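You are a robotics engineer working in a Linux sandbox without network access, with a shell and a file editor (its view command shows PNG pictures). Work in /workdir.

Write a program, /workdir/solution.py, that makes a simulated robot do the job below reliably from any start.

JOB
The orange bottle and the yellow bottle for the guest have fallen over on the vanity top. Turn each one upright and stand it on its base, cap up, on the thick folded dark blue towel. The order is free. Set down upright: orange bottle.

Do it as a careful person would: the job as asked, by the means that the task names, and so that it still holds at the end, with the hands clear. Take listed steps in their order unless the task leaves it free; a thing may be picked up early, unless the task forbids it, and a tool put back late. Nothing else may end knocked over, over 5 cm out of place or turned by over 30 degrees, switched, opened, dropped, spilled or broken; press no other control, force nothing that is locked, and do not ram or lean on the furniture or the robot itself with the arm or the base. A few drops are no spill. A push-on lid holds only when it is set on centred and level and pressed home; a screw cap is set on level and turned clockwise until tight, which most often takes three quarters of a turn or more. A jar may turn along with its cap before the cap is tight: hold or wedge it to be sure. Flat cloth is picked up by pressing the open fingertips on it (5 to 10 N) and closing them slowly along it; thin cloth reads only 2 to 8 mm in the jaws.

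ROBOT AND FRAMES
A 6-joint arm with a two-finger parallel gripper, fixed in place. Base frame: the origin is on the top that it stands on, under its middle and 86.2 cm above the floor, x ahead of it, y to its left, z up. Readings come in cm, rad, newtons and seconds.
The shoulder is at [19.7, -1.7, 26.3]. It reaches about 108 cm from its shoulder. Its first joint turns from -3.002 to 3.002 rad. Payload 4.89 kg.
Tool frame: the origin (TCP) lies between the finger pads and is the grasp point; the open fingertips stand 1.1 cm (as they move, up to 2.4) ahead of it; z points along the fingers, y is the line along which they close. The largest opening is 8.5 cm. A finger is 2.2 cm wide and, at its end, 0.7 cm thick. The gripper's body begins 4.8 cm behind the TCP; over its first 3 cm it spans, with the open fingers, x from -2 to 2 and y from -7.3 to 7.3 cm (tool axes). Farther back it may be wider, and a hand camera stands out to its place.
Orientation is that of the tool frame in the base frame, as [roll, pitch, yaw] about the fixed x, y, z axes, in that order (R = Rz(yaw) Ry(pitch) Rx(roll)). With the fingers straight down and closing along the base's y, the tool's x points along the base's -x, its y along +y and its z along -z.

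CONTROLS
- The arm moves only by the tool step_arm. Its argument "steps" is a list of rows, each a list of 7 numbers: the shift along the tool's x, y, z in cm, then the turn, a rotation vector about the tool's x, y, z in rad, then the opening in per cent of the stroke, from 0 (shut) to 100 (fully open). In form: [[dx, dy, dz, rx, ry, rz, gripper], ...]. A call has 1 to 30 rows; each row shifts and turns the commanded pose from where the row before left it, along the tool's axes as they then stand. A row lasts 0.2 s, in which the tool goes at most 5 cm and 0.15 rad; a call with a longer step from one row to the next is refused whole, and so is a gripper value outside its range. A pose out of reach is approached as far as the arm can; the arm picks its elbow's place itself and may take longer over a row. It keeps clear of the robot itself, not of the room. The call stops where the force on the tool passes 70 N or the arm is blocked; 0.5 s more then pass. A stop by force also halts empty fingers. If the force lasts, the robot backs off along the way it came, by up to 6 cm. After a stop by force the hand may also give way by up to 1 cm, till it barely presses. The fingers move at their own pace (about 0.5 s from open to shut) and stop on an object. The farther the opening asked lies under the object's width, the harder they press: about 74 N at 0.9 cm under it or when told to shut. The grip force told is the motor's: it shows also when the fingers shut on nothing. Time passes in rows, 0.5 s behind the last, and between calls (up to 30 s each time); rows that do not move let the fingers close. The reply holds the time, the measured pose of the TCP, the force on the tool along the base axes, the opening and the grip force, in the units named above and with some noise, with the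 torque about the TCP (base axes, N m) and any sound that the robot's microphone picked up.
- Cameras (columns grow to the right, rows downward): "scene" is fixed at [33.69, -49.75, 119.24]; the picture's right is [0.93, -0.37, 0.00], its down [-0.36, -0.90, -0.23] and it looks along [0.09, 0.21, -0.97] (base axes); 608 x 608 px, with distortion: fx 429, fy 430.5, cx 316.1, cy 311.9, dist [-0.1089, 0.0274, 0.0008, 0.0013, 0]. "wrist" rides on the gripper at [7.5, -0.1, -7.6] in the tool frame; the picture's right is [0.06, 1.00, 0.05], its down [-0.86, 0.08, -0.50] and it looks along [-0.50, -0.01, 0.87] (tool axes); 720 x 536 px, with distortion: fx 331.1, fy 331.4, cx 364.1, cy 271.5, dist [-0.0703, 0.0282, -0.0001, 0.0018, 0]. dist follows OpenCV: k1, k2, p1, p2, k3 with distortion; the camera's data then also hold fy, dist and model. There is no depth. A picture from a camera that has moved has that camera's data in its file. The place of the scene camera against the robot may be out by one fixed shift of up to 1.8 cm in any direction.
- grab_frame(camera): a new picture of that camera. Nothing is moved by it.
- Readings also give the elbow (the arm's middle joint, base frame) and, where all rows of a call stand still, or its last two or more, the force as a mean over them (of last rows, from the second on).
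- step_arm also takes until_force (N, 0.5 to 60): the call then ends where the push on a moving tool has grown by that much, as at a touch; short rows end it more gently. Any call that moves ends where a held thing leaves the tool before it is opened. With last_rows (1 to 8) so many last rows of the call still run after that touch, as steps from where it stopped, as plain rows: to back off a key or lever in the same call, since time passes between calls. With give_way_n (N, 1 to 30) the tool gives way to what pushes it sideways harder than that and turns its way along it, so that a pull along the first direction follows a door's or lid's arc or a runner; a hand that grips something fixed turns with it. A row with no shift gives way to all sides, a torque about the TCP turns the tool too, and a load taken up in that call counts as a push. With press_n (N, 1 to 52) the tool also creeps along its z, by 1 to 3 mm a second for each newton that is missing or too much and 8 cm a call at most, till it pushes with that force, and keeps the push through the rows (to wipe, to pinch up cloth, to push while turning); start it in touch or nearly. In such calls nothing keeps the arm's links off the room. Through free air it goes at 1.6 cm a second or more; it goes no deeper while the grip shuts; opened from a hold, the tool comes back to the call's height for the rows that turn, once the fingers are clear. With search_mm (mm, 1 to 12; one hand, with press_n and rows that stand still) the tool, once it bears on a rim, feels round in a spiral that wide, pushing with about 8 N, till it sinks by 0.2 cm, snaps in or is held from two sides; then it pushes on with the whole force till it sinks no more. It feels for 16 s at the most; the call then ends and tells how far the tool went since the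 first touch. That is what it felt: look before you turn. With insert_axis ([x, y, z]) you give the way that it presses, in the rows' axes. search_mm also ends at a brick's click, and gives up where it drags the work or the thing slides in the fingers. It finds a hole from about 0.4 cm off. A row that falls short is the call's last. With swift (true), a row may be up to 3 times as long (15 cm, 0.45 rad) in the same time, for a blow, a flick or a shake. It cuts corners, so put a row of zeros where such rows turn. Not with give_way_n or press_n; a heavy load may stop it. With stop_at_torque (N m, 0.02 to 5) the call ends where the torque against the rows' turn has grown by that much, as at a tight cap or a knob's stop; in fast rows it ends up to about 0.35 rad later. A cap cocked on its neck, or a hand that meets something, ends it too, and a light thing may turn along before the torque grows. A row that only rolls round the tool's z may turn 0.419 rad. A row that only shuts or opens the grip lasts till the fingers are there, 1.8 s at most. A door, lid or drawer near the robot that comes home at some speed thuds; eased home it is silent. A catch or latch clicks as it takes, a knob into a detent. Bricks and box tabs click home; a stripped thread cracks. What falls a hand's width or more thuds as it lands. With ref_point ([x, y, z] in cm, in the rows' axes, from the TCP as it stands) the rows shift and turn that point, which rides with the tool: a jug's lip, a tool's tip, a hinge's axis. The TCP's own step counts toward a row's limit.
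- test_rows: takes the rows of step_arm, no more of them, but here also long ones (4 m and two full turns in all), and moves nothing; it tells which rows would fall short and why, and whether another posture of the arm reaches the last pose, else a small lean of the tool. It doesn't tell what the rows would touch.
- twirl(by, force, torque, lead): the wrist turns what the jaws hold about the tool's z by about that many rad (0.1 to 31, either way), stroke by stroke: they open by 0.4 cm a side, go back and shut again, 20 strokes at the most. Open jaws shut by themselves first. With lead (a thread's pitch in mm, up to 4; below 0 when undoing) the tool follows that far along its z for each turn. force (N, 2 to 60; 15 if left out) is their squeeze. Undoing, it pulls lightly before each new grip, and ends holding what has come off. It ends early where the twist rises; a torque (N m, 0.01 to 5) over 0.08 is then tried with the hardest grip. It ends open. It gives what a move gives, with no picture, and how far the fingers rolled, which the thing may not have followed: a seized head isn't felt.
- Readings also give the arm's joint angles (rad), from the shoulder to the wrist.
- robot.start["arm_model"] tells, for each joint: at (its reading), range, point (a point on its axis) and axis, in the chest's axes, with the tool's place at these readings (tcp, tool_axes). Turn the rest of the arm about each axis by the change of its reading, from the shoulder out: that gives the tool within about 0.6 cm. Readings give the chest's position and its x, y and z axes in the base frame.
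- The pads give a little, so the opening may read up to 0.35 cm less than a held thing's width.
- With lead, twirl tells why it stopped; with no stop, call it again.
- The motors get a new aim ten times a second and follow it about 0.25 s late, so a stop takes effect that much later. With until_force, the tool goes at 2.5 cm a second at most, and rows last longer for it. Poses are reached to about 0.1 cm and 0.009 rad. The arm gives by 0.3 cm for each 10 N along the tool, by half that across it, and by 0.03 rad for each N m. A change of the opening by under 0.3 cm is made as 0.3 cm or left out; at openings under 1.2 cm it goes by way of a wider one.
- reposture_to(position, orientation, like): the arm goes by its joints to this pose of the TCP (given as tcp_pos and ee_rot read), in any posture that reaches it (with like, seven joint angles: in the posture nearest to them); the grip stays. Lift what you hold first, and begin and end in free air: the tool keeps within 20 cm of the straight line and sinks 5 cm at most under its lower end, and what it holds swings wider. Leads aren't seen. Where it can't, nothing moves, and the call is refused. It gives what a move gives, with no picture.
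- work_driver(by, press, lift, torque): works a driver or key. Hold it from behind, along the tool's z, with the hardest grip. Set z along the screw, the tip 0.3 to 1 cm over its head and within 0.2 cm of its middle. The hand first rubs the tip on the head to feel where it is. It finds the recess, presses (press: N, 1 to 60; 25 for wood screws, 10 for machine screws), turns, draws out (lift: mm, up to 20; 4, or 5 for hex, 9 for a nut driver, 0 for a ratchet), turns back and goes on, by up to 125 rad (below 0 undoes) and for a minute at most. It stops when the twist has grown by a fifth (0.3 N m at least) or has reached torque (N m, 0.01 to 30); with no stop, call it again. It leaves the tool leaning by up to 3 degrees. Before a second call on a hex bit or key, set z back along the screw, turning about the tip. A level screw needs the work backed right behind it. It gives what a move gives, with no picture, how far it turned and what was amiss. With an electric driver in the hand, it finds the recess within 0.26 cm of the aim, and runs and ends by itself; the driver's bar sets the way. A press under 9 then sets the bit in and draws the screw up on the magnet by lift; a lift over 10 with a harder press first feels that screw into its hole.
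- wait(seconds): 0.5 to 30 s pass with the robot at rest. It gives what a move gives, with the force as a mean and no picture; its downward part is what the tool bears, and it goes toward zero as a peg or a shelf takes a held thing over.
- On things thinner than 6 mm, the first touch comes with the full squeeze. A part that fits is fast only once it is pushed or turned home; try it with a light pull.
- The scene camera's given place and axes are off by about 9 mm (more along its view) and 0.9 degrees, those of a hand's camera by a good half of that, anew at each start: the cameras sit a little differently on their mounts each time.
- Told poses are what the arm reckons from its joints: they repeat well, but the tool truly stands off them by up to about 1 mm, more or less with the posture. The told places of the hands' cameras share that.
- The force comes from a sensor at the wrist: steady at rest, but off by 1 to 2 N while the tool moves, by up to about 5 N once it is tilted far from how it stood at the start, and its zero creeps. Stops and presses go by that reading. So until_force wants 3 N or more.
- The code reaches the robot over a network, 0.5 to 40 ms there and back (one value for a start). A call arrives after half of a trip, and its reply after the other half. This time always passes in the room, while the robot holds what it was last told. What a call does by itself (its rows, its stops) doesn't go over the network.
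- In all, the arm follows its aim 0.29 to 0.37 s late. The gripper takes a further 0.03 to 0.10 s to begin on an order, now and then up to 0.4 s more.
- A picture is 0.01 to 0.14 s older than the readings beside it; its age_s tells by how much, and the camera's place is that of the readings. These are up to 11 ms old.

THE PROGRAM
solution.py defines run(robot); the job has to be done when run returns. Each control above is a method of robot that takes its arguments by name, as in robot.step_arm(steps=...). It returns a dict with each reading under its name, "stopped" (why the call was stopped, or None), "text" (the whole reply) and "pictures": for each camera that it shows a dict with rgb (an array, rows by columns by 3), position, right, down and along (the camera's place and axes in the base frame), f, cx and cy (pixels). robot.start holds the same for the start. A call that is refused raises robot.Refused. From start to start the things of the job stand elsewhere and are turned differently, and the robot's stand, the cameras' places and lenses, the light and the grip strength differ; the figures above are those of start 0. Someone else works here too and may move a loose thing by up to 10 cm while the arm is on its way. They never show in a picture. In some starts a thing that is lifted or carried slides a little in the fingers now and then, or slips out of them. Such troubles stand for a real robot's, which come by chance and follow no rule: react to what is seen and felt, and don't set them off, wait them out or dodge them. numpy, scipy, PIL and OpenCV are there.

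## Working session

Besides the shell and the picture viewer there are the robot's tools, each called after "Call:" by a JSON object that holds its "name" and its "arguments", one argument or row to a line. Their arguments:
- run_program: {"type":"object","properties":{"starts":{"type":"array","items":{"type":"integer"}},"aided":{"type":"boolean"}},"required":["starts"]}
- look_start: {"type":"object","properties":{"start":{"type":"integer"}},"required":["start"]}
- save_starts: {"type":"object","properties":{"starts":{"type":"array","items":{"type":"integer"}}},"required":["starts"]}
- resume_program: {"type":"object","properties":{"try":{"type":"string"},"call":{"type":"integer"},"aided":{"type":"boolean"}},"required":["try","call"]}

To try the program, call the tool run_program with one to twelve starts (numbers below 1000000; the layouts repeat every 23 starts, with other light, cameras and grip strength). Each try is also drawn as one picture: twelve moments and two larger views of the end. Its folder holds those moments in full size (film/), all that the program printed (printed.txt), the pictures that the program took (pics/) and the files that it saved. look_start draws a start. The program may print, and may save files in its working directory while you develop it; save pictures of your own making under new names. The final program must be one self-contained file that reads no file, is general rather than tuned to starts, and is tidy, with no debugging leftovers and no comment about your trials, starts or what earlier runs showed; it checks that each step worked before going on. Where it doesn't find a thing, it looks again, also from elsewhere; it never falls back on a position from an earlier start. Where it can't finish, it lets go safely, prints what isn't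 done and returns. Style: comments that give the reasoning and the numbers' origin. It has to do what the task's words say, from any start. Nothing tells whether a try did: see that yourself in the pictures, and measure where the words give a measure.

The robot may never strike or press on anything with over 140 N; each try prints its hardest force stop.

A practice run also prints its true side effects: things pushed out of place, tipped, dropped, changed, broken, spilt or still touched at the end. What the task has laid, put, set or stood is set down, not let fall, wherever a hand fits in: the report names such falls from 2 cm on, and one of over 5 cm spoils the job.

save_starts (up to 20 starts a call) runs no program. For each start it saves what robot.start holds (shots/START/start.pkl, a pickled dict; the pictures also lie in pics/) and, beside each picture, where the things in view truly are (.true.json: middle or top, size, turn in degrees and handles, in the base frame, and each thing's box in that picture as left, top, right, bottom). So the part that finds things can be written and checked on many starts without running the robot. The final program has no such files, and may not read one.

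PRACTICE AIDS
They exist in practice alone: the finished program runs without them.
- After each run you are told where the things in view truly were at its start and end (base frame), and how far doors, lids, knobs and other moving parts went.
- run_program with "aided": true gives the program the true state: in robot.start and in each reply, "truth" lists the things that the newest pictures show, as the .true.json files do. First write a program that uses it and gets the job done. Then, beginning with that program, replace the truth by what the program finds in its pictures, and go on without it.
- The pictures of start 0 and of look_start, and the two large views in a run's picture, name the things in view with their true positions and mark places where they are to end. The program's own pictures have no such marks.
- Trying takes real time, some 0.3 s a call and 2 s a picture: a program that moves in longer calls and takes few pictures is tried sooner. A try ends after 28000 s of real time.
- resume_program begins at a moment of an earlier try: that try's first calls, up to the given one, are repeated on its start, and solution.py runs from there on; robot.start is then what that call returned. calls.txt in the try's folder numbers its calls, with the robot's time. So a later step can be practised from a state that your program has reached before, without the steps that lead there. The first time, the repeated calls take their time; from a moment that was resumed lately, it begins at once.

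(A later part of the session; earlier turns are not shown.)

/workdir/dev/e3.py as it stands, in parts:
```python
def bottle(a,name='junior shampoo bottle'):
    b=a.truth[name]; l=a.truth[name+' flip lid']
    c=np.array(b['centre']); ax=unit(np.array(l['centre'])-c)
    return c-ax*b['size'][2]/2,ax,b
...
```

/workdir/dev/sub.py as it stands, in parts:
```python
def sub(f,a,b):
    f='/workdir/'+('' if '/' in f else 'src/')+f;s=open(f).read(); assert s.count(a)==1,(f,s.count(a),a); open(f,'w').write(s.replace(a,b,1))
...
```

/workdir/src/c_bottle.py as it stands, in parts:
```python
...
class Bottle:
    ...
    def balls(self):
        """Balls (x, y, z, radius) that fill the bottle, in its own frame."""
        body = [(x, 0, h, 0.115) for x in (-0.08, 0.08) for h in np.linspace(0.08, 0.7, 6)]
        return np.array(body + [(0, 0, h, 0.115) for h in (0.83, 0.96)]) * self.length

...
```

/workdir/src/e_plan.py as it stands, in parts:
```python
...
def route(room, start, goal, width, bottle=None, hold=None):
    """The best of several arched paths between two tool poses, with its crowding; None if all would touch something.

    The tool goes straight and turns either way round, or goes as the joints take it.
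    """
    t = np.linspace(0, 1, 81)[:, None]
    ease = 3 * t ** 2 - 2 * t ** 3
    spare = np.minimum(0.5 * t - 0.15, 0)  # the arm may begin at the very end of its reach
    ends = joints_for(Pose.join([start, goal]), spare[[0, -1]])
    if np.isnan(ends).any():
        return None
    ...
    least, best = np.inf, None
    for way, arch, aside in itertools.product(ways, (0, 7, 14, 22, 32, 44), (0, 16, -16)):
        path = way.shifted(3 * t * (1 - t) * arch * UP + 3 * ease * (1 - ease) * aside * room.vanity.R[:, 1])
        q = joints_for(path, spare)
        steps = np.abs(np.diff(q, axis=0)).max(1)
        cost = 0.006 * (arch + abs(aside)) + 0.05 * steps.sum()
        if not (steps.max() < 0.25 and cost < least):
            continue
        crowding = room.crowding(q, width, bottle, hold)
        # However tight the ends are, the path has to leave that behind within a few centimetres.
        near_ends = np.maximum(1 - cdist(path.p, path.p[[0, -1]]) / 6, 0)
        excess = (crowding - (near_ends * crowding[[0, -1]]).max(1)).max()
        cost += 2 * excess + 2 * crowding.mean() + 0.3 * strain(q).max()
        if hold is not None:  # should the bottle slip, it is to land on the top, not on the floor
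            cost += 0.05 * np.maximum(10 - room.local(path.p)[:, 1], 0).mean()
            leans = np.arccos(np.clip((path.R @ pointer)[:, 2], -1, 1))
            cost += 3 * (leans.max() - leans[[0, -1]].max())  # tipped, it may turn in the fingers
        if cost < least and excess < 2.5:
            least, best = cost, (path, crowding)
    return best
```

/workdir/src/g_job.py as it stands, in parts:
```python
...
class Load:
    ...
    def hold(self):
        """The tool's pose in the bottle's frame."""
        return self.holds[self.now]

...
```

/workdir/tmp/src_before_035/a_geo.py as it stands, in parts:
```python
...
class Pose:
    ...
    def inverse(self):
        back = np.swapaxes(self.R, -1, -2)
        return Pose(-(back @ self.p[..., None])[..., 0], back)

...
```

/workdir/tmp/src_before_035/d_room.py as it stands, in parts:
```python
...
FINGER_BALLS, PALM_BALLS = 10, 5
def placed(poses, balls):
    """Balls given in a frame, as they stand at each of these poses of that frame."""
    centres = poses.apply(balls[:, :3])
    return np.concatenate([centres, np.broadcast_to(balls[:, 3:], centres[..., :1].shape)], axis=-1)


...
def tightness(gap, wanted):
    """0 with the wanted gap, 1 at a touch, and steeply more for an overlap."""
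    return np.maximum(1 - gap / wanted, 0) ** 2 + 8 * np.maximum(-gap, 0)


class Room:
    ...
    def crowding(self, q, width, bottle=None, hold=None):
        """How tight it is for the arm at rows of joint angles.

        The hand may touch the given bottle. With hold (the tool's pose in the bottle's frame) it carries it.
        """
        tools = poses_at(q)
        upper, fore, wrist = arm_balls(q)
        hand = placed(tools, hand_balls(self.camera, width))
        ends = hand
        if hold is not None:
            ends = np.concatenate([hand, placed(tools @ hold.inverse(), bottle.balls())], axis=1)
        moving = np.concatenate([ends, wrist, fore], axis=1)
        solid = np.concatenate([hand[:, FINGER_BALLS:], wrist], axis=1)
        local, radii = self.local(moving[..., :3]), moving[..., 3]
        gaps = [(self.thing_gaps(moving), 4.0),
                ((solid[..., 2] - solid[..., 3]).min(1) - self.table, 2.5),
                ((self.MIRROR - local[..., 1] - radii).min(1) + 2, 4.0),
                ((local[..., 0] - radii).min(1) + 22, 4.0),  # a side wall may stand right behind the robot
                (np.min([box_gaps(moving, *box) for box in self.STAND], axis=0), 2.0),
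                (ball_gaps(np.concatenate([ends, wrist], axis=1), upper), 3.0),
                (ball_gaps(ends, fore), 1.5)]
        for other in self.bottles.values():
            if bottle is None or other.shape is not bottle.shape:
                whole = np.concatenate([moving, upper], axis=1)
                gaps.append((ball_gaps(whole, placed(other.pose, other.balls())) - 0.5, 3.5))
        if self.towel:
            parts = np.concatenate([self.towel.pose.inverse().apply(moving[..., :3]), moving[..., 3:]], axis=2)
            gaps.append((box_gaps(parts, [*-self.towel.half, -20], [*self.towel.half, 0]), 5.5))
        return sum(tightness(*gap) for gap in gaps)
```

```bash
cd /workdir && cat src/g_job.py
```

```text
# --------------------------------------------------------------------- job

SHAPES = (YELLOW, ORANGE)  # the broader one first: its flat face finds the surer rest against the other
PRESS = 8.0  # this much more than a bottle's weight packs the soft towel into a seat
UPRIGHT = 14 * DEG  # with more lean a bottle's weight is no longer over its foot: it has fallen
MOST_MOVES = 40  # the job takes three; the rest are for mishaps


def other(shape):
    return YELLOW if shape is ORANGE else ORANGE


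class Load:
    """The bottle in the jaws. It may slide along or across itself there, and turn between the pads."""

    def __init__(self, bottle, view):
        self.bottle, self.width = bottle, view.width
        self.plumb = bottle.lean < UPRIGHT  # whether it has hung upright all the time, with nothing to turn it
        self.weight = 3.0  # a usual weight, until it has been lifted
        first, length = bottle.pose.inverse() @ view.tool, bottle.length
        self.slips = grid_of(np.arange(-1, length - first.p[2], 0.5), np.arange(-1.5 if self.plumb else -3.5, 2.1, 0.5),
                             np.arange(-24, 25, 4) * DEG).reshape(-1, 3)
        along, across, turned = self.slips.T[..., None]
        self.holds = Pose(first.p + along * UP + across * unit(level(first.R[:, 2])), first.R @ turn(turned * [0, 1, 0]))
        self.now = np.abs(self.slips).sum(1).argmin()

        # For each of these holds: the jaws' opening, and which pixels would have the bottle's colour.
        pad = self.holds.apply(grid_of([-1, 0, 1], [0], np.linspace(-1.6, 1.6, 5)).reshape(-1, 3))
        widths = 2 * length * bottle.shape.depth(pad / length, np.abs(first.R[:2, 1]).argmax()).max(1)
        self.widths = widths - widths[self.now] + view.width
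        self.pixels, rays = view.rays_into_jaws()
        self.looks = np.array([bottle.shape.meets_colour(hold.apply(rays) / length) for hold in self.holds])
        self.trust = np.where(self.looks[self.now] == self.coloured_in(view), 1.0, 0.3)  # less where the model errs

    @property
    def hold(self):
        """The tool's pose in the bottle's frame."""
        return self.holds[self.now]

    def held_by(self, tool):
        return self.bottle.at(tool @ self.hold.inverse())

    def coloured_in(self, view):
        return view.sample(view.colour(self.bottle.shape.colour), self.pixels) > 0.5

    def track(self, view):
        """Take the hold that best explains picture and opening; a change has to explain the more, the larger it is."""
        costs = (self.looks != self.coloured_in(view)) @ self.trust
        costs += 25 * np.maximum(np.abs(self.widths - view.width) - 0.05, 0)
        change = self.slips - self.slips[self.now]
        costs += 3 * change.any(1) + np.abs(change) @ [0.7, 2.0, 80 if self.plumb else 35]
        self.now = np.argmin(costs + 4 * np.maximum(-change[:, 0], 0))  # it hardly ever slides up


class Job:
    def __init__(self, robot):
        self.arm = Arm(robot)
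        self.room = Room(self.arm.overview(), self.arm.told_camera)
        self.calibrated = False
        self.sights = {}  # for each shape, the views in which it was last found
        self.missed = {}  # for each shape that a look did not find, the bottle as it was expected
        self.blocked = []  # tool poses at which the hand met something
        self.load = None

    # Moving and looking

    def go(self, path, pace, **guard):
        """Follow a path, at whose end the hand has to arrive."""
        stopped = self.arm.follow(path, pace, **guard)
        distance, angle = self.arm.pose.off(path[-1])
        if stopped or distance > 1.0 or angle > 4 * DEG:
            self.check_grip()
            if self.load and "left the tool" in str(stopped):
                raise Slid("the bottle slid in the fingers")
            self.blocked.append(self.arm.pose)
            raise Trouble(f"the hand ended {distance:.1f} cm short of its goal ({stopped or 'not stopped'})")

    def slide(self, goal, pace, **guard):
        self.go(line(self.arm.pose, goal), pace, **guard)

    def travel(self, goal):
        """Go round everything to a pose: briskly through free air, slowly and feeling where it gets tight."""
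        load = (self.load.bottle, self.load.hold) if self.load else ()
        found = route(self.room, self.arm.pose, goal, self.arm.width, *load)
        if not found:
            raise Trouble("there is no clear way for the hand")
        path, crowding = found
        if load:
            self.load.plumb &= max(self.load.held_by(tool).lean for tool in path) < UPRIGHT
        tight = ndimage.maximum_filter1d(crowding, 5)[1:] > 0.3
        cuts = [0, *np.nonzero(np.diff(tight))[0] + 1, len(tight)]
        for begin, end in zip(cuts, cuts[1:]):
            if tight[begin]:
                self.go(path[begin:end + 1], 1.0, until_force=15)
            else:
                self.go(path[begin:end + 1], 3.0 if load else 4.5)
        self.arm.rest()

    def watch(self, eye, target, twist=0.0):
        with contextlib.suppress(Trouble):  # a picture from as far as the hand got will do
            self.travel(watch_pose(self.room, eye, target, twist))
        return self.arm.look()

    def survey(self, offset):
        """Look over the whole top within reach, and map it."""
        room, arm = self.room, self.arm
        # The camera zigzags, so that no straight edge runs along all of its steps, and the hand twists.
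        zigzag = np.array([0, -7, 7, 0, -7, 7, 0, -7, 7, -1]) + offset
        twists = (0.8, 0.5, 0.1, -0.3, -0.6, -0.6, -0.3, 0.1, 0.3, 0.0)
        stops = [([26 + 58 * part, 12 + 12 * part + aside, 52], [14 + 84 * part, 24 + 8 * part, 10 * part], twist)
                 for part, aside, twist in zip(np.linspace(0, 1, len(zigzag)), zigzag, twists)]
        views = [self.watch(room.at(eye), room.at(target), twist) for eye, target, twist in reversed(stops)]
        if not self.calibrated:
            arm.seat, self.calibrated = calibrate(views), True
            room.camera = arm.told_camera @ arm.seat
            for view in views:
                view.pose = view.told @ arm.seat
        room.take_in(surface_points(views))
        self.study(views, (-8, 122), (-6, room.MIRROR))

    def look_round(self, place):
        """Look at what is near a place, from four sides."""
        target = level(place) + UP * np.clip(place[2], 8, 16)
        sides = np.arctan2(*(place - HUB)[1::-1]) + np.array([-125, -45, 45, 125]) * DEG
        eyes = target + 22 * heading(sides) + 30 * UP
        if np.linalg.norm(eyes[-1] - self.arm.pose.p) < np.linalg.norm(eyes[0] - self.arm.pose.p):
            eyes = eyes[::-1]
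        views = [self.watch(eye, target) for eye in eyes]
        x, y, _ = self.room.local(place)
        self.study(views, (x - 26, x + 26), (max(y - 26, -6), min(y + 26, self.room.MIRROR)))

    def study(self, views, along, across):
        """Find bottles and towel in this part of the top; a bottle that was there and is not found counts as missing."""
        room = self.room

        def cells(step, heights):
            return room.at(grid_of(np.arange(*along, step), np.arange(*across, step), room.table + np.array(heights)))

        def covered(place, margin):
            x, y, _ = room.local(place)
            return along[0] + margin < x < along[1] - margin and across[0] < y < across[1] - margin

        for shape in SHAPES:
            if shape not in room.bottles or covered(room.bottles[shape].middle, 8):
                known = self.missed[shape] = room.bottles.pop(shape, self.missed.get(shape))
                bottle = known and known.confirmed(room.sights_of(known, views))
                bottle = bottle or find_bottle(shape, views, cells(1.5, np.arange(1, 32, 1.5)))
                if bottle:
                    room.bottles[shape], self.sights[shape] = bottle, room.sights_of(bottle, views)
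        views = [view.without(room.bottles.values()) for view in views]
        if room.towel is None or covered(room.towel.pose.p, 16):
            room.towel = find_towel(views, cells(0.5, [Towel.THICKNESS / 2])[:, :, 0]) or room.towel
        room.map()
        room.map_bare(views, cells(0.5, [0.0])[:, :, 0])

    def stands(self, shape):
        """Whether this bottle was last seen upright on the towel."""
        bottle, towel = self.room.bottles.get(shape), self.room.towel
        return bool(bottle and towel and bottle.lean < UPRIGHT and towel.inside(bottle.pose.p) > 1.5
                    and bottle.pose.p[2] < towel.pose.p[2] + 1)

    # Taking a bottle

    def choose(self, bottle, plans):
        """The best of these grips and standing poses for which the robot confirms the whole way."""
        def cost(plan):
            offsets = [pose.off(met) for pose in (plan[1].take, plan[2] @ plan[1].hold) for met in self.blocked]
            return plan[0] + 0.7 * sum(distance < STAND_OFF and angle < 8 * DEG for distance, angle in offsets)

        for _, grip, stand in sorted(plans, key=cost)[:40]:
            down = stand @ grip.hold
            there = route(self.room, self.arm.pose, grip.take.backed(STAND_OFF), OPEN)
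            carry = route(self.room, grip.take.shifted(LIFT * UP), arrival(down), grip.width, bottle, grip.hold)
            if there and carry and self.arm.can_follow(Pose.join(
                    [there[0][10::10], grip.take, carry[0][::5], down.shifted(-UP), down.backed(STAND_OFF)])):
                return grip, stand
        raise NoWay(f"no way was found to move the {bottle.shape.colour} bottle")

    def confirm(self, bottle):
        """The bottle as a new, close picture and the earlier ones show it; it has to be where it was."""
        view = self.arm.look()
        views = [view] + self.sights[bottle.shape]
        seen = bottle.fitted(views, NEAR)
        if seen.gap_to(bottle) > 2.0 or seen.match([view]) < FAIR_MATCH:
            raise Trouble(f"the {bottle.shape.colour} bottle is not where it was")
        self.room.bottles[bottle.shape], self.sights[bottle.shape] = seen, views
        return seen

    def take(self, bottle, grip):
        """Grip the bottle and lift it."""
        arm = self.arm
        self.travel(grip.take.backed(STAND_OFF))
        seen = self.confirm(bottle)
        change = seen.pose @ bottle.pose.inverse()
        place = change.apply(grip.take.p)
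        place[2] = max(place[2], min(grip.take.p[2] - 0.2, self.room.table + 3))
        take = Pose(place, turn(UP * turn_vector(change.R)) @ grip.take.R)
        before = take.backed(STAND_OFF - 1)
        self.go(Pose.join([line(arm.pose, before), line(before, take)]), 0.5, until_force=7)
        empty = arm.rest()
        load = self.load = self.close_on(seen)
        with contextlib.suppress(Slid):
            self.slide(take.shifted(LIFT * UP), 1.2)
        load.weight = max(empty - arm.rest(), 1.5)  # the sensor is good to about 1 N
        self.check_hold()
        if not load.plumb and load.slips[load.now, 1] < -1.2:  # a hold by the very fingertips would not last
            self.lower(take.shifted(-UP))
            self.open_up()
            raise Trouble(f"the {bottle.shape.colour} bottle slid in the fingers and was put back")

    def close_on(self, bottle):
        """Shut the jaws on a bottle, which they centre and turn square."""
        arm = self.arm
        arm.grip(0)
        tool, pose = arm.pose, bottle.pose
        if bottle.lean < 3 * DEG:  # it stands on a flat foot, straighter than pictures can tell
            pose = Pose(bottle.middle - 0.5 * bottle.length * UP, axes_from(UP, pose.R[:, 0]))
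        height = pose.inverse().apply(tool.p)[2]
        across = pose.R.T @ tool.R[:, 1]
        k = np.abs(across[:2]).argmax()
        width = 2 * bottle.length * bottle.shape.section(height / bottle.length)[k]
        if not -0.8 < arm.width - width < 1.2:  # it reads wider while the bottle sits askew
            raise Trouble(f"the jaws shut to {arm.width:.1f} cm on a bottle of {width:.1f} cm")
        R = turn(turn_between(np.sign(across[k]) * pose.R[:, k], tool.R[:, 1])) @ pose.R
        gripped = tool.apply(tool.inverse().apply(pose.apply(height * UP)) * [1, 0, 1])
        return Load(bottle.at(Pose(gripped - height * R[:, 2], R)), arm.look())

    def check_grip(self):
        if self.load and self.arm.width < 0.8 * self.load.width:
            self.arm.rest()  # for the jaws to shut, if they are empty
        if self.load and self.arm.width < 0.4:
            load, self.load = self.load, None
            self.room.bottles[load.bottle.shape] = load.held_by(self.arm.pose)
            raise Trouble(f"the {load.bottle.shape.colour} bottle has slipped out of the fingers")

    def check_hold(self):
        """Make sure that the bottle is still held, and note how it sits in the fingers."""
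        self.check_grip()
        self.load.track(self.arm.look())

    # Standing it up

    def carry(self, stand, over):
        """Bring the held bottle to a pose over the one in which it is to stand, however it slides in the fingers."""
        load = self.load
        for _ in range(3):
            with contextlib.suppress(Slid):
                self.travel(arrival(stand @ load.hold))
            self.check_hold()
            if self.arm.pose.off(arrival(stand @ load.hold))[0] < 4.5:
                break
        for _ in range(3):
            with contextlib.suppress(Slid):
                self.slide(over @ load.hold, 1.0, until_force=15)
            self.arm.rest()
            self.check_hold()
            if load.held_by(self.arm.pose).gap_to(load.bottle.at(over)) < 0.5:
                break

    def withdraw(self, bottle):
        """Draw the open hand away from a bottle."""
        self.room.bottles[bottle.shape], self.sights[bottle.shape] = bottle, []
        self.go(reachable(line(self.arm.pose, self.arm.pose.backed(STAND_OFF))), 1.2)
        self.arm.grip(OPEN)

    def lower(self, goal, pace=0.12):
        """Go toward this pose until something bears the bottle, and tell whether it does."""
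        for _ in range(4):  # a jolt can stop the hand too, so a stop counts only if it comes again at once
            before = self.arm.pose
            stopped = self.arm.follow(reachable(line(before, goal)), pace, until_force=self.load.weight + 3)
            self.check_grip()
            if not stopped or self.arm.pose.off(before)[0] < 0.4:
                break
        return bool(stopped)

    def open_up(self):
        """Let go of a bottle on something hard: a little at first, for it to settle between the fingers."""
        self.load = None
        for opening in (self.arm.width + 0.5, self.arm.width + 1.5, OPEN):
            self.arm.grip(opening)

    def set_on_top(self, stand):
        """Stand the held bottle on the hard top."""
        arm, load = self.arm, self.load
        self.carry(stand, stand.shifted(HOVER * UP))
        if not (self.lower(stand.shifted(1.5 * UP) @ load.hold, 0.5) or self.lower(stand.shifted(-5 * UP) @ load.hold)):
            raise Trouble("the bottle did not come down on the top")
        foot = load.held_by(arm.pose).pose
        self.open_up()
        bottle = load.bottle.at(Pose([*foot.p[:2], stand.p[2]], axes_from(UP, foot.R[:, 0])))
        self.withdraw(bottle)
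        self.confirm(bottle)

    def seat(self, way_down):
        """Press the bottle into the towel along these poses, then ease off until the towel bears just its weight."""
        arm, load, room = self.arm, self.load, self.room
        free = arm.rest()
        way_down = Pose.join([way_down, way_down[-1].shifted(-5 * UP)])
        arm.follow(Pose.join([arm.pose, way_down @ load.hold]), 0.4, until_force=load.weight + PRESS)
        push = arm.rest() - free
        self.check_hold()
        if push < 1.5 or load.held_by(arm.pose).pose.p[2] > room.towel.pose.p[2] + 1:
            self.blocked.append(arm.pose)
            raise Trouble("the bottle did not come down on the towel")
        for _ in range(8):
            if abs(push - load.weight) < 0.4:
                break
            # The push doubles with each 0.35 cm or so.
            ease = np.clip(0.5 * np.log(max(push, 0.5) / load.weight), -0.3, 0.7)
            self.slide(arm.pose.shifted(ease * UP), 0.2)
            push = arm.rest() - free

    def let_go(self, bottle, steadying, palm_step):
        """Ease fingers and palm off a seated bottle by small steps, from the pose in which they steady it.

        On the soft towel a bottle topples if it is let go at once, but it stays once it has come to rest.
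        If it follows the hand instead, it is set right again.
        """
        arm, width = self.arm, max(self.arm.width, self.load.width)
        self.load = None
        away = -unit(level(steadying.R[:, 2]))
        for _ in range(4):
            arm.grip(width + 0.4)
            arm.follow(line(arm.pose, steadying), 0.2, until_force=6)
            for k, wider in enumerate((0.75, 1.1), 1):
                arm.follow(line(arm.pose, steadying.shifted(k * palm_step * away)), 0.03)
                arm.rest(1.5)
                arm.grip(width + wider)
            arm.rest(1.5)
            trace, before = bottle.traced(arm.look(), 0.8), arm.pose
            arm.grip(width + 2.1)
            arm.follow(line(before, before.shifted(0.8 * away)), 0.05)
            arm.rest(1.5)
            view = arm.look()
            # At the hand's height it has stayed, or has followed either finger, the palm, or both.
            moves = [back * away + aside * before.R[:, 1] for back in (0, 0.8) for aside in (0, 0.5, -0.5)]
            stayed, *followed = [trace.at(trace.pose.shifted(move)).match([view], 0.15) for move in moves]
            if stayed > max(followed) - 0.1:
                break
        arm.grip(roomy(width))
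        self.withdraw(bottle)

    def stand_on_top(self, shape):
        bottle = self.room.bottles[shape]
        grip, stand = self.choose(bottle, plans_for_top(self.room, bottle, grips_for(self.room, bottle)))
        self.take(bottle, grip)
        self.set_on_top(stand)

    def stand_first(self, shape):
        bottle = self.room.bottles[shape]
        second = self.room.bottles.get(other(shape), bottle)
        grip, stand = self.choose(bottle, plans_for_first(self.room, bottle, second))
        self.take(bottle, grip)
        over = stand.shifted((SINK + HOVER) * UP)
        self.carry(stand, over)
        self.seat(line(over, stand))
        self.let_go(self.load.held_by(self.arm.pose), self.arm.pose, 0.0)
        self.look_round(self.room.bottles[shape].middle)

    def stand_second(self, shape):
        bottle, first = self.room.bottles[shape], self.room.bottles[other(shape)]
        grip, stand = self.choose(bottle, plans_for_second(self.room, bottle, first))
        self.take(bottle, grip)
        bottle = self.load.bottle
        way_down = Pose.join([beside(first, bottle, stand.R, rise) for rise in np.linspace(SINK + HOVER, 0, 9)])
        stand = way_down[-1]
        self.carry(stand, way_down[0])
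        self.seat(way_down)
        # The palm takes the first bottle's thrust, and rights it a little, till both have settled.
        nudge = (palm_gaps(bottle, grip.hold) + NUDGE) * unit(level(grip.hold.R[:, 2]))
        self.let_go(bottle.at(stand), stand @ grip.hold.shifted(nudge), 0.15)
        self.look_round((first.middle + self.room.bottles[shape].middle) / 2)

    # Deciding what to do next

    def next_move(self):
        """The move that the bottles call for as they were last seen, and the bottle to be moved; None if there is none."""
        room = self.room
        done = [shape for shape in SHAPES if self.stands(shape)]
        left = [shape for shape in SHAPES if shape in room.bottles and shape not in done]
        if not left or room.towel is None:
            return None
        if done and room.towel.inside(room.bottles[left[0]].points()).max() > -1.0:
            return self.stand_on_top, done[0]  # alone, it would topple as the other is taken off the towel
        for shape in left:
            if room.bottles[shape].lean > UPRIGHT:
                return self.stand_on_top, shape
        if not done:
            return self.stand_first, left[0]
        if not plans_for_second(room, room.bottles[left[0]], room.bottles[done[0]]):
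            return self.stand_first, done[0]
        return self.stand_second, left[0]

    def put_down(self):
        """Be rid of the held bottle: stand it on the bare top, or else lower it till something bears it."""
        arm, load = self.arm, self.load
        arm.follow(reachable(line(arm.pose, arm.pose.shifted(LIFT * UP))), 0.5, until_force=15)
        grip = Grip(0.0, arm.pose, load.hold, load.width)
        for _, _, stand in plans_for_top(self.room, load.held_by(arm.pose), [grip])[::4]:
            if self.load:
                with contextlib.suppress(Trouble):
                    self.set_on_top(stand)
        if self.load:
            self.lower(arm.pose.shifted((self.room.table - arm.pose.p[2]) * UP), 0.4)
            self.room.bottles[load.bottle.shape] = load.held_by(arm.pose)
            self.open_up()

    def recover(self, shape):
        """Get the hand free, and look for the bottle that it was after."""
        arm, room = self.arm, self.room
        if self.load:
            with contextlib.suppress(Trouble):
                self.put_down()
        bottle = room.bottles[shape]
        arm.grip(OPEN)
        if np.linalg.norm(arm.pose.p - bottle.middle) < 0.6 * bottle.length:
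            arm.follow(reachable(line(arm.pose, arm.pose.backed(STAND_OFF))), 1.0, until_force=15)
        self.look_round(bottle.middle)

    def do(self):
        """Work until both bottles are seen to stand on the towel; gives the last trouble met."""
        room, trouble, stuck = self.room, None, 0
        for _ in range(MOST_MOVES):
            for offset in (0.0, 6.0, -5.0):  # each further survey looks from other places
                if room.towel is None or len(room.bottles) < len(SHAPES):
                    self.survey(offset)
            step = self.next_move()
            if step is None or stuck > 2:
                break
            move, shape = step
            if stuck:  # stood elsewhere and turned, the bottle may be easier to take
                move = self.stand_on_top
            try:
                move(shape)
                stuck = 0
            except Trouble as error:
                trouble, stuck = error, stuck + 1 if isinstance(error, NoWay) else 0
                self.recover(shape)
        return trouble


def run(robot):
    job = Job(robot)
    trouble = job.do()
    for shape in SHAPES:
        if not job.stands(shape):
            why = trouble if shape in job.room.bottles and job.room.towel else "it or the towel was not found"
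            print(f"Not done: the {shape.colour} bottle was not seen to stand on the towel ({why}).")
```

```bash
cd /workdir; ls; ls dev; cat build.sh; cat dev/hook.py; cat dev/ew.py dev/f.sh dev/sub.py
```

```text
__pycache__
build.sh
dev
log.txt
pics
runs
shots
solution.py
src
start0
tmp
aid.py
base.py
data.py
e1.py
e2.py
e3.py
e4.py
e5.py
ec.py
ev.py
ew.py
f.sh
held.py
hook.py
mont.py
rn.py
sn.py
sub.py
t1.py
t10.py
t11.py
t2.py
t20.py
t21.py
t22.py
t23.py
t24.py
t25.py
t26.py
t27.py
t28.py
t3.py
t30.py
t31.py
t32.py
t33.py
t34.py
t35.py
t36.py
t37.py
t38.py
t39.py
t4.py
t40.py
t41.py
t42.py
t43.py
t5.py
t6.py
t7.py
t8.py
t9.py
x0.py
x1.py
x10.py
x11.py
x12.py
x13.py
x2.py
x3.py
x4.py
x5.py
x6.py
x7.py
x8.py
x9.py
xj.py
xr.py
xt.py
#!/bin/bash
cd /workdir; if [ "$1" = final ]; then cat src/*.py > solution.py; else cat src/*.py dev/hook.py $2 > solution.py; fi; python -m py_compile solution.py


# ======================= DEV HOOK =======================
import pickle, time, traceback, functools
_LOG=open('log.txt','w'); _T={}; _N=[0]; _S={'t':0,'calls':0}
np.set_printoptions(precision=2,suppress=True,linewidth=200)
def log(*a):
    _LOG.write('%6.1f '%_S['t']+' '.join('%.2f'%x if isinstance(x,(float,np.floating)) else str(x) for x in a)+'\n');_LOG.flush()
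def _true(shape):
    name='shower gel bottle' if shape.colour=='orange' else 'junior shampoo bottle'
    if name not in _T or name+' flip lid' not in _T: return None
    b=_T[name];l=_T[name+' flip lid'];c=np.array(b['centre']);z=unit(np.array(l['centre'])-c)
    if b['_n']!=l['_n']: return None
    return Bottle(shape,Pose(c-z*b['size'][2]/2,axes_from(z,np.array(l['axis']))),b['size'][2])
def _f(v,d=1): return '('+','.join('%.*f'%(d,x) for x in v)+')'
def _bd(b):
    if b is None: return 'None'
    s='%s%s lean %.1f L %.1f'%(b.shape.colour[0],_f(b.middle,0),b.lean/DEG,b.length);t=_true(b.shape);R=b.pose.R
    if t: s+=' | err%s ax%s yaw%.0f true%s L %.1f'%(_f((b.middle-t.middle)@R),_f(((b.axis-t.axis)@R)[:2]/DEG),np.degrees(np.arctan((t.pose.R[:,0]@R[:,1])/(t.pose.R[:,0]@R[:,0]))),_f((t.axis@axes_from(UP,R[:,0]+1e-6))[:2]/DEG) if t.lean<.5 else '%.0f'%(t.lean/DEG),t.length)
    else:
        t=_T.get('shower gel bottle' if b.shape.colour=='orange' else 'junior shampoo bottle')
        if t: s+=' | err%s truetilt %s'%(_f((b.middle-t['centre'])@R),t.get('tilt'))
    return s
def _hd(hold,b): return 'tilt%.1f h%.3f s%.2f cam%+.0f'%(np.degrees(np.arcsin(-hold.R[2,2])),hold.p[2]/b.length,-hold.p[:2]@unit(hold.R[:2,2]),np.sign(hold.R[2,0]))
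class _Robot:
    def __init__(s,r): s.r=r;s.start=r.start;s.Refused=r.Refused;s.last=r.start
    def __getattr__(s,name):
        def f(**kw):
            r=getattr(s.r,name)(**kw);_S['calls']+=1
            if 't' in r: _S['t']=r['t']
            if 'tcp_pos' in r: s.last=r
            for t in r.get('truth') or []: _T[t['name']]=dict(t,_n=_S['calls'])
            if name=='grab_frame':
                pickle.dump(dict(r,reading={k:v for k,v in s.last.items() if k not in('pictures','truth')}),open('snap%03d.pkl'%_N[0],'wb'));log('    snap',_N[0],kw['camera']);_N[0]+=1
            elif name=='test_rows': log('    test',r.get('would fall short'),'|',r['text'][:60])
            else: log('    #%d'%_S['calls'],name,len(kw.get('steps',[])),{k:v for k,v in kw.items() if k!='steps'} or '',r['tcp_pos'],'F',r.get('mean force',r['ft_force']),'w',r['gripper_width'],r['finger_force'],'q',np.array(r['joint angles'])[[0,1,3,4,5,6]],' '.join('%s%s'%(t['name'][0],t.get('tilt')) for t in r.get('truth') or [] if t['name'] in('shower gel bottle','junior shampoo bottle')),r['stopped'] or '',*[(k,r[k]) for k in r if 'sound' in k or 'hear' in k])
            return r
        return f
def _wrap(cls,name,after):
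    f=getattr(cls,name)
    def g(self,*a,**k):
        t0=time.process_time()
        try: r=f(self,*a,**k)
        except Exception as e:
            log('!!',name,repr(e));raise
        try: log(name,*['(%.0fs)'%(time.process_time()-t0)]*(time.process_time()-t0>1.5),*after(self,r,*a))
        except Exception as e: log('HOOK',name,repr(e))
        return r
    setattr(cls,name,g)
def _state(j):
    r=j.room;tw=r.towel
    pickle.dump(dict(seat=(j.arm.seat.p,j.arm.seat.R),vanity=(r.vanity.p,r.vanity.R),side=r.side,camera=(r.camera.p,r.camera.R),table=r.table,towel=tw and (tw.pose.p,tw.pose.R,tw.half,tw.blue),bottles=[(b.pose.p,b.pose.R,b.length) if b else None for b in map(r.bottles.get,(ORANGE,YELLOW))],bare=r.bare,points=r.points),open('room%03d.pkl'%_N[0],'wb'))
    return ['table',r.table,'towel',tw and _f(tw.pose.p)+_f(2*tw.half),_T.get('folded hand towel',{}).get('centre'),*['\n         '+_bd(r.bottles.get(s)) for s in SHAPES]]
_wrap(Job,'survey',lambda j,r,*a:_state(j));_wrap(Job,'look_round',lambda j,r,*a:_state(j))
_wrap(Job,'choose',lambda j,r,b,*a:['cost',r[0].cost,_hd(r[0].hold,b),'w',r[0].width,'uv',j.room.towel.pose.inverse().apply(r[1].p)[:2],'yaw',np.degrees(np.arctan2(*(j.room.towel.pose.R.T@r[1].R[:,0])[1::-1]))])
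_wrap(Job,'confirm',lambda j,r,*a:[_bd(r)])
_wrap(Job,'check_hold',lambda j,r,*a:['in_hand','slip'+_f(j.load.slips[j.load.now]*[1,1,57.3]),_hd(j.load.hold,j.load.bottle),_bd(j.load.held_by(j.arm.pose))])
_wrap(Job,'close_on',lambda j,r,*a:[_hd(r.hold,r.bottle),_bd(r.bottle)])
for _n in('stand_on_top','stand_first','stand_second','put_down','recover'): _wrap(Job,_n,lambda j,r,*a:['DONE'])
_run=run
def run(robot):
    try: _run(_Robot(robot))
    except Exception: log(traceback.format_exc());print(traceback.format_exc()[-300:])
import sys,re
# very compact: true leans (wide,thin) at each trace, tilt changes, troubles
for d in sys.argv[1:]:
    out=[];last={}
    for l in open('runs/%s/log.txt'%d):
        t=l[:6].strip()
        if '    #' in l:
            cur={k:int(v) for k,v in re.findall(r' ([sj])(\d+)',l.split('q [')[1])}
            ch=['%s%d'%('OY'[k=='j'],v) for k,v in cur.items() if abs(v-last.get(k,v))>=3 and not(v>80 and last[k]>80)]
            m=re.search(r'#(\d+) (\w+) (\d+).* w (\S+)',l)
            if ch: out.append('[#%s%s w%.1f %s]'%(m[1],m[2][0],float(m[4]),' '.join(ch)))
            if 'left the' in l: out.append('LEFT')
            last.update({k:v for k,v in cur.items() if k not in last or abs(v-last[k])>=3})
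        elif '!!' in l:
            m=re.search(r"!! (\S+) (.*)",l)
            if m[1].startswith(('stand','look','surv','put')): out.append('!!%s %s'%(t,m[2][8:75]))
        elif 'follow_trace' in l or 'in_hand' in l:
            m=re.search(r'true(\S+)',l);s=re.search(r'slip(\S+)',l);s=s[1].replace('.0','') if s else '(0,0,0)';out.append((m[1] if m else '?')+('' if s=='(0,0,0)' else '~'+s))
        elif ' choose ' in l and 'cost' in l: out.append('\n %s '%t+re.sub(r'\s+',' ',l[l.index('cost')+5:]).split('yaw')[0])
        elif 'DONE' in l: out.append(l.split()[1]+' OK')
        elif ' look_round ' in l and 'table' in l: out.append('LOOK')
        elif l.strip()=='None': out.append('None')
        elif 'NOTE' in l: out.append(l[l.index('NOTE')+5:].strip())
    print('==',d,' '.join(out))
#!/bin/bash
grep -v snap /workdir/runs/$1/log.txt | awk -v a=$2 -v b=$3 '$1+0>0{t=$1} t>=a && t<=b' | sed -E 's/q \[[^]]*\]//; s/ 0 \{.seconds.: ([0-9.]+)\}//; s/\{.until_force.: ([0-9]+)[0-9.]*\}/u\1/; s/step_arm/s/; s/, /,/g; s/ +/ /g' | cut -c1-${4:-170}
def sub(f,a,b):
    f='/workdir/'+('' if '/' in f else 'src/')+f;s=open(f).read(); assert s.count(a)==1,(f,s.count(a),a); open(f,'w').write(s.replace(a,b,1))
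def cut(f,a,z,b):
    "replace from the start of a up to (not including) z"
    f='/workdir/'+('' if '/' in f else 'src/')+f;s=open(f).read(); i=s.index(a); j=s.index(z,i) if z else len(s); open(f,'w').write(s[:i]+b+s[j:])
```

```bash
cd /workdir && cat dev/t21.py dev/t43.py dev/t34.py; sed -n 256,292p src/c_bottle.py; ls runs 2>/dev/null | tail -30
```

```text
exec(open('dev/rn.py').read())
def getroom(run,k=0):
    d=pickle.load(open(sorted(glob.glob('runs/%s/room*.pkl'%run))[k],'rb'))
    if d['towel'] is None: return getroom(run,k+1)
    r=Room.__new__(Room);r.vanity=Pose(*d['vanity']);r.side=d['side'];r.camera=Pose(*d['camera']);r.table=d['table'];t=d['towel'];r.towel=Towel(Pose(*t[:2]),*t[2:])
    r.bottles={sh:Bottle(sh,Pose(*b[:2]),b[2]) for sh,b in zip((ORANGE,YELLOW),d['bottles']) if b}
    if 'P' in d: r.take_in(d['P'])
    else: r.points=d['points']
    r.map()
    if 'bare' in d: r.bare=d['bare']
    else:
        get,_=snaps(run);r.bare=np.zeros((0,4));r.map_bare([get(n) for n in range(2,12)],r.at(grid_of(np.arange(-8,122,.5),np.arange(-6,55,.5),[r.table]))[:,:,0])
    return r
def gd(g,b): return 'c%.2f tilt%.0f h%.2f s%.1f cam%+.0f w%.1f'%(g.cost,np.degrees(np.arcsin(-g.hold.R[2,2])),g.hold.p[2]/b.length,-g.hold.p[:2]@unit(g.hold.R[:2,2]),np.sign(g.hold.R[2,0]),g.width)+' pg%.1f'%palm_gaps(b,g.hold)
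if __name__=='__main__':
  for run in sys.argv[1:]:
    r=getroom(run);O,Y=r.bottles[ORANGE],r.bottles[YELLOW];t0=time.time();print(run,len(r.bare))
    def show(n,pl,b):
        global t0
        c,g,st=pl[0];print('  ',n,'%.2f'%c,gd(g,b),'uv',r.towel.pose.inverse().apply(st.p)[:2].round(1),*(lambda R:['route',R and '%.2f tight %d'%(R[1].max(),(R[1]>.3).sum())])(route(r,g.take.shifted(LIFT*UP),arrival(st@g.hold),g.width,b,g.hold)));t0=time.time();r.bottles[b.shape]=b.at(st);return b.at(st)
    O=show('top',plans_for_top(r,O,grips_for(r,O)),O)
    Y=show('1st',plans_for_first(r,Y,O),Y)
    show('2nd',plans_for_second(r,O,Y),O)
import sys;A=sys.argv[1:];sys.argv=sys.argv[:1]
exec(open('dev/t21.py').read())
for a in A:
    run,k,c,n=a.split(':');r=getroom(run,int(k));sh=YELLOW if c=='y' else ORANGE;get,_=snaps(run);v0,v1=get(int(n)),get(int(n)+1)
    b=tb(v0.T,sh);hold=b.pose.inverse()@v0.tool;path,cr=route(r,v0.tool,v1.tool,v0.width,b,hold)
    B=[b.at(t@hold.inverse()) for t in path[::10]]
    print(a,'lean',np.array([x.lean/DEG for x in B]).round().astype(int),'low',np.array([x.points()[...,2].min()-r.table for x in B]).round().astype(int),'cr %.2f'%cr.max())
import sys;A=sys.argv[1:];sys.argv=sys.argv[:1]
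exec(open('dev/t21.py').read())
r=getroom(A[0],int(A[1]));b=r.bottles[YELLOW if A[2]=='y' else ORANGE]
print(b.middle,b.axis,b.length,'up in bottle',b.pose.R.T@UP)
G=grips_for(r,b)
for g in G[:5]: print(gd(g,b),joints_for(g.take)[0])
P=plans_for_top(r,b,G);print(len(P))
for c,g,st in P[:40:8]:
    R=route(r,g.take.shifted(LIFT*UP),arrival(st@g.hold),g.width,b,g.hold);print('%.2f'%c,gd(g,b),st.p,R and R[1].max())
    areas = areas @ axes.transpose(0, 2, 1) * lengths[:, None, None] ** 2
    total = np.zeros(len(middles))
    for view in views:
        uv, _ = view.project(points)
        vote = view.sample((2 * view.colour(colour).astype(np.int8) - 1) * view.clear, uv)
        total += (vote * np.maximum((areas * unit(view.pose.p - points)).sum(2), 0)).sum(1)
    return total / len(views)


def colour_clumps(colour, views, grid):
    """The largest clumps of grid points that have this colour in most of the views showing them."""
    shown, coloured = np.zeros(grid.shape[:3]), np.zeros(grid.shape[:3])
    for view in views:
        uv, depth = view.project(grid)
        shows = view.shows(uv, depth)
        shown += shows
        coloured += shows * view.sample(cv2.dilate(view.colour(colour), np.ones((5, 5), np.uint8)), uv)
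    clumps, count = ndimage.label((coloured > 1.5) & (coloured > 0.7 * shown), np.ones((3, 3, 3)))
    weights = ndimage.sum(coloured ** 2, clumps, np.arange(1, count + 1))
    return [grid[clumps == k + 1] for k in np.argsort(-weights)[:5]]


def nearest_views(views, place, count):
    seeing = [view for view in views if view.shows(*view.project(place[None]))[0]]
    return sorted(seeing, key=lambda view: np.linalg.norm(view.pose.p - place))[:count]


def guess_bottle(shape, clump, views):
    """A rough pose for a bottle at a clump of colour: many random poses, the best of which are varied ever less."""
    random, count = np.random.default_rng(0), 4000
    tilts = random.choice([0, np.pi / 2, np.pi / 2], count) + random.normal(0, 0.25, count)  # standing or lying
    angles = np.column_stack([random.uniform(0, 2 * np.pi, count), tilts, random.uniform(0, 2 * np.pi, count)])
    axes = Rotation.from_euler("ZYZ", angles).as_matrix()
    lengths = shape.usual_length * random.uniform(0.87, 1.13, count)
    middles = random.choice(clump, count) + axes[:, :, 2] * (random.uniform(-0.4, 0.5, count) * lengths)[:, None]
    for spread in (1.2, 1.0, 0.8, 0.6, 0.4, 0.3):
        best = np.repeat(np.argsort(-overlaps(shape.colour, shape.coarse_skin, middles, axes, lengths, views))[:40], 20)
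032_start4
032_start5
033_start0
033_start10
033_start11
033_start12
033_start13
033_start14
033_start15
033_start7
034_start0
034_start1
034_start11
034_start13
034_start6
034_start7
034_start8
034_start9
035_start13
035_start16
035_start17
035_start18
035_start19
035_start20
035_start6
035_start7
036_start16
036_start19
036_start6
036_start7
```

```bash
cd /workdir && cp -r src tmp/src_before_037 && cat > tmp/p.py <<'EOF'
exec(open('/workdir/dev/sub.py').read())
sub('d_room.py','''        ends = hand
        if hold is not None:
            ends = np.concatenate([hand, placed(tools @ hold.inverse(), bottle.balls())], axis=1)
        moving = np.concatenate([ends, wrist, fore], axis=1)
        solid = np.concatenate([hand[:, FINGER_BALLS:], wrist], axis=1)
''','''        ends = hand
        if hold is not None:
            ends = np.concatenate([hand, placed(tools @ hold.inverse(), bottle.balls())], axis=1)
        moving = np.concatenate([ends, wrist, fore], axis=1)
        solid = np.concatenate([ends[:, FINGER_BALLS:], wrist], axis=1)
''')
sub('e_plan.py','''"""The best of several arched paths between two tool poses, with its crowding; None if all would touch something.
''','''"""The best of several arched paths between two tool poses: cost, path and its crowding; None if all would touch.
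''')
sub('e_plan.py','''        crowding = room.crowding(q, width, bottle, hold)
''','''        crowding = room.crowding(q, width, bottle, hold) + tightness(path.p[:, 2] - room.table - 2.5, 3.0)
''')
sub('e_plan.py','least, best = cost, (path, crowding)','least, best = cost, (cost, path, crowding)')
sub('g_job.py','path, crowding = found','_, path, crowding = found')
EOF
python tmp/p.py; cat dev/rn.py; ls runs | grep -E '^(009|02[89]|03[0-9])' | sed 's/.*start//' | sort -n | uniq | tr '\n' ' '; for s in $(seq 0 22); do ls -d runs/03*_start$s 2>/dev/null | while read d; do ls $d/room*.pkl >/dev/null 2>&1 && echo $d; done | tail -1; done | tr '\n' ' '
```

```text
exec(open('/workdir/dev/data.py').read())
NAMES={'orange':'shower gel bottle','yellow':'junior shampoo bottle'}
def snaps(run):
    d='/workdir/runs/'+run;rs=sorted(glob.glob(d+'/room*.pkl'))
    seat=Pose(*pickle.load(open(rs[0],'rb'))['seat']) if rs else Pose(np.zeros(3),np.eye(3))
    def get(n):
        r=pickle.load(open(d+'/snap%03d.pkl'%n,'rb'));rd=r['reading'];tool=Pose(rd['tcp_pos'],Rotation.from_euler('xyz',rd['ee_rot']).as_matrix())
        if 'wrist' in r['pictures']: v=View(r['pictures']['wrist'],tool,rd['gripper_width']);v.pose=v.told@seat
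        else: v=View(r['pictures']['scene']);v.tool=tool
        v.T={t['name']:t for t in r.get('truth') or []};v.rd=rd;return v
    return get,len(glob.glob(d+'/snap*.pkl'))
def tb(T,sh):
    n=NAMES[sh.colour]
    if n not in T or n+' flip lid' not in T: return None
    b=T[n];l=T[n+' flip lid'];c=np.array(b['centre']);z=unit(np.array(l['centre'])-c)
    return Bottle(sh,Pose(c-z*b['size'][2]/2,axes_from(z,np.array(l['axis']))),b['size'][2])
0 1 2 3 4 5 6 7 8 9 10 11 12 13 14 15 16 17 18 19 20 21 runs/034_start0 runs/034_start1 runs/032_start2 runs/030_start3 runs/032_start4 runs/032_start5 runs/036_start6 runs/036_start7 runs/034_start8 runs/034_start9 runs/033_start10 runs/034_start11 runs/033_start12 runs/035_start13 runs/033_start14 runs/033_start15 runs/036_start16 runs/035_start17 runs/035_start18 runs/036_start19 runs/035_start20 
```

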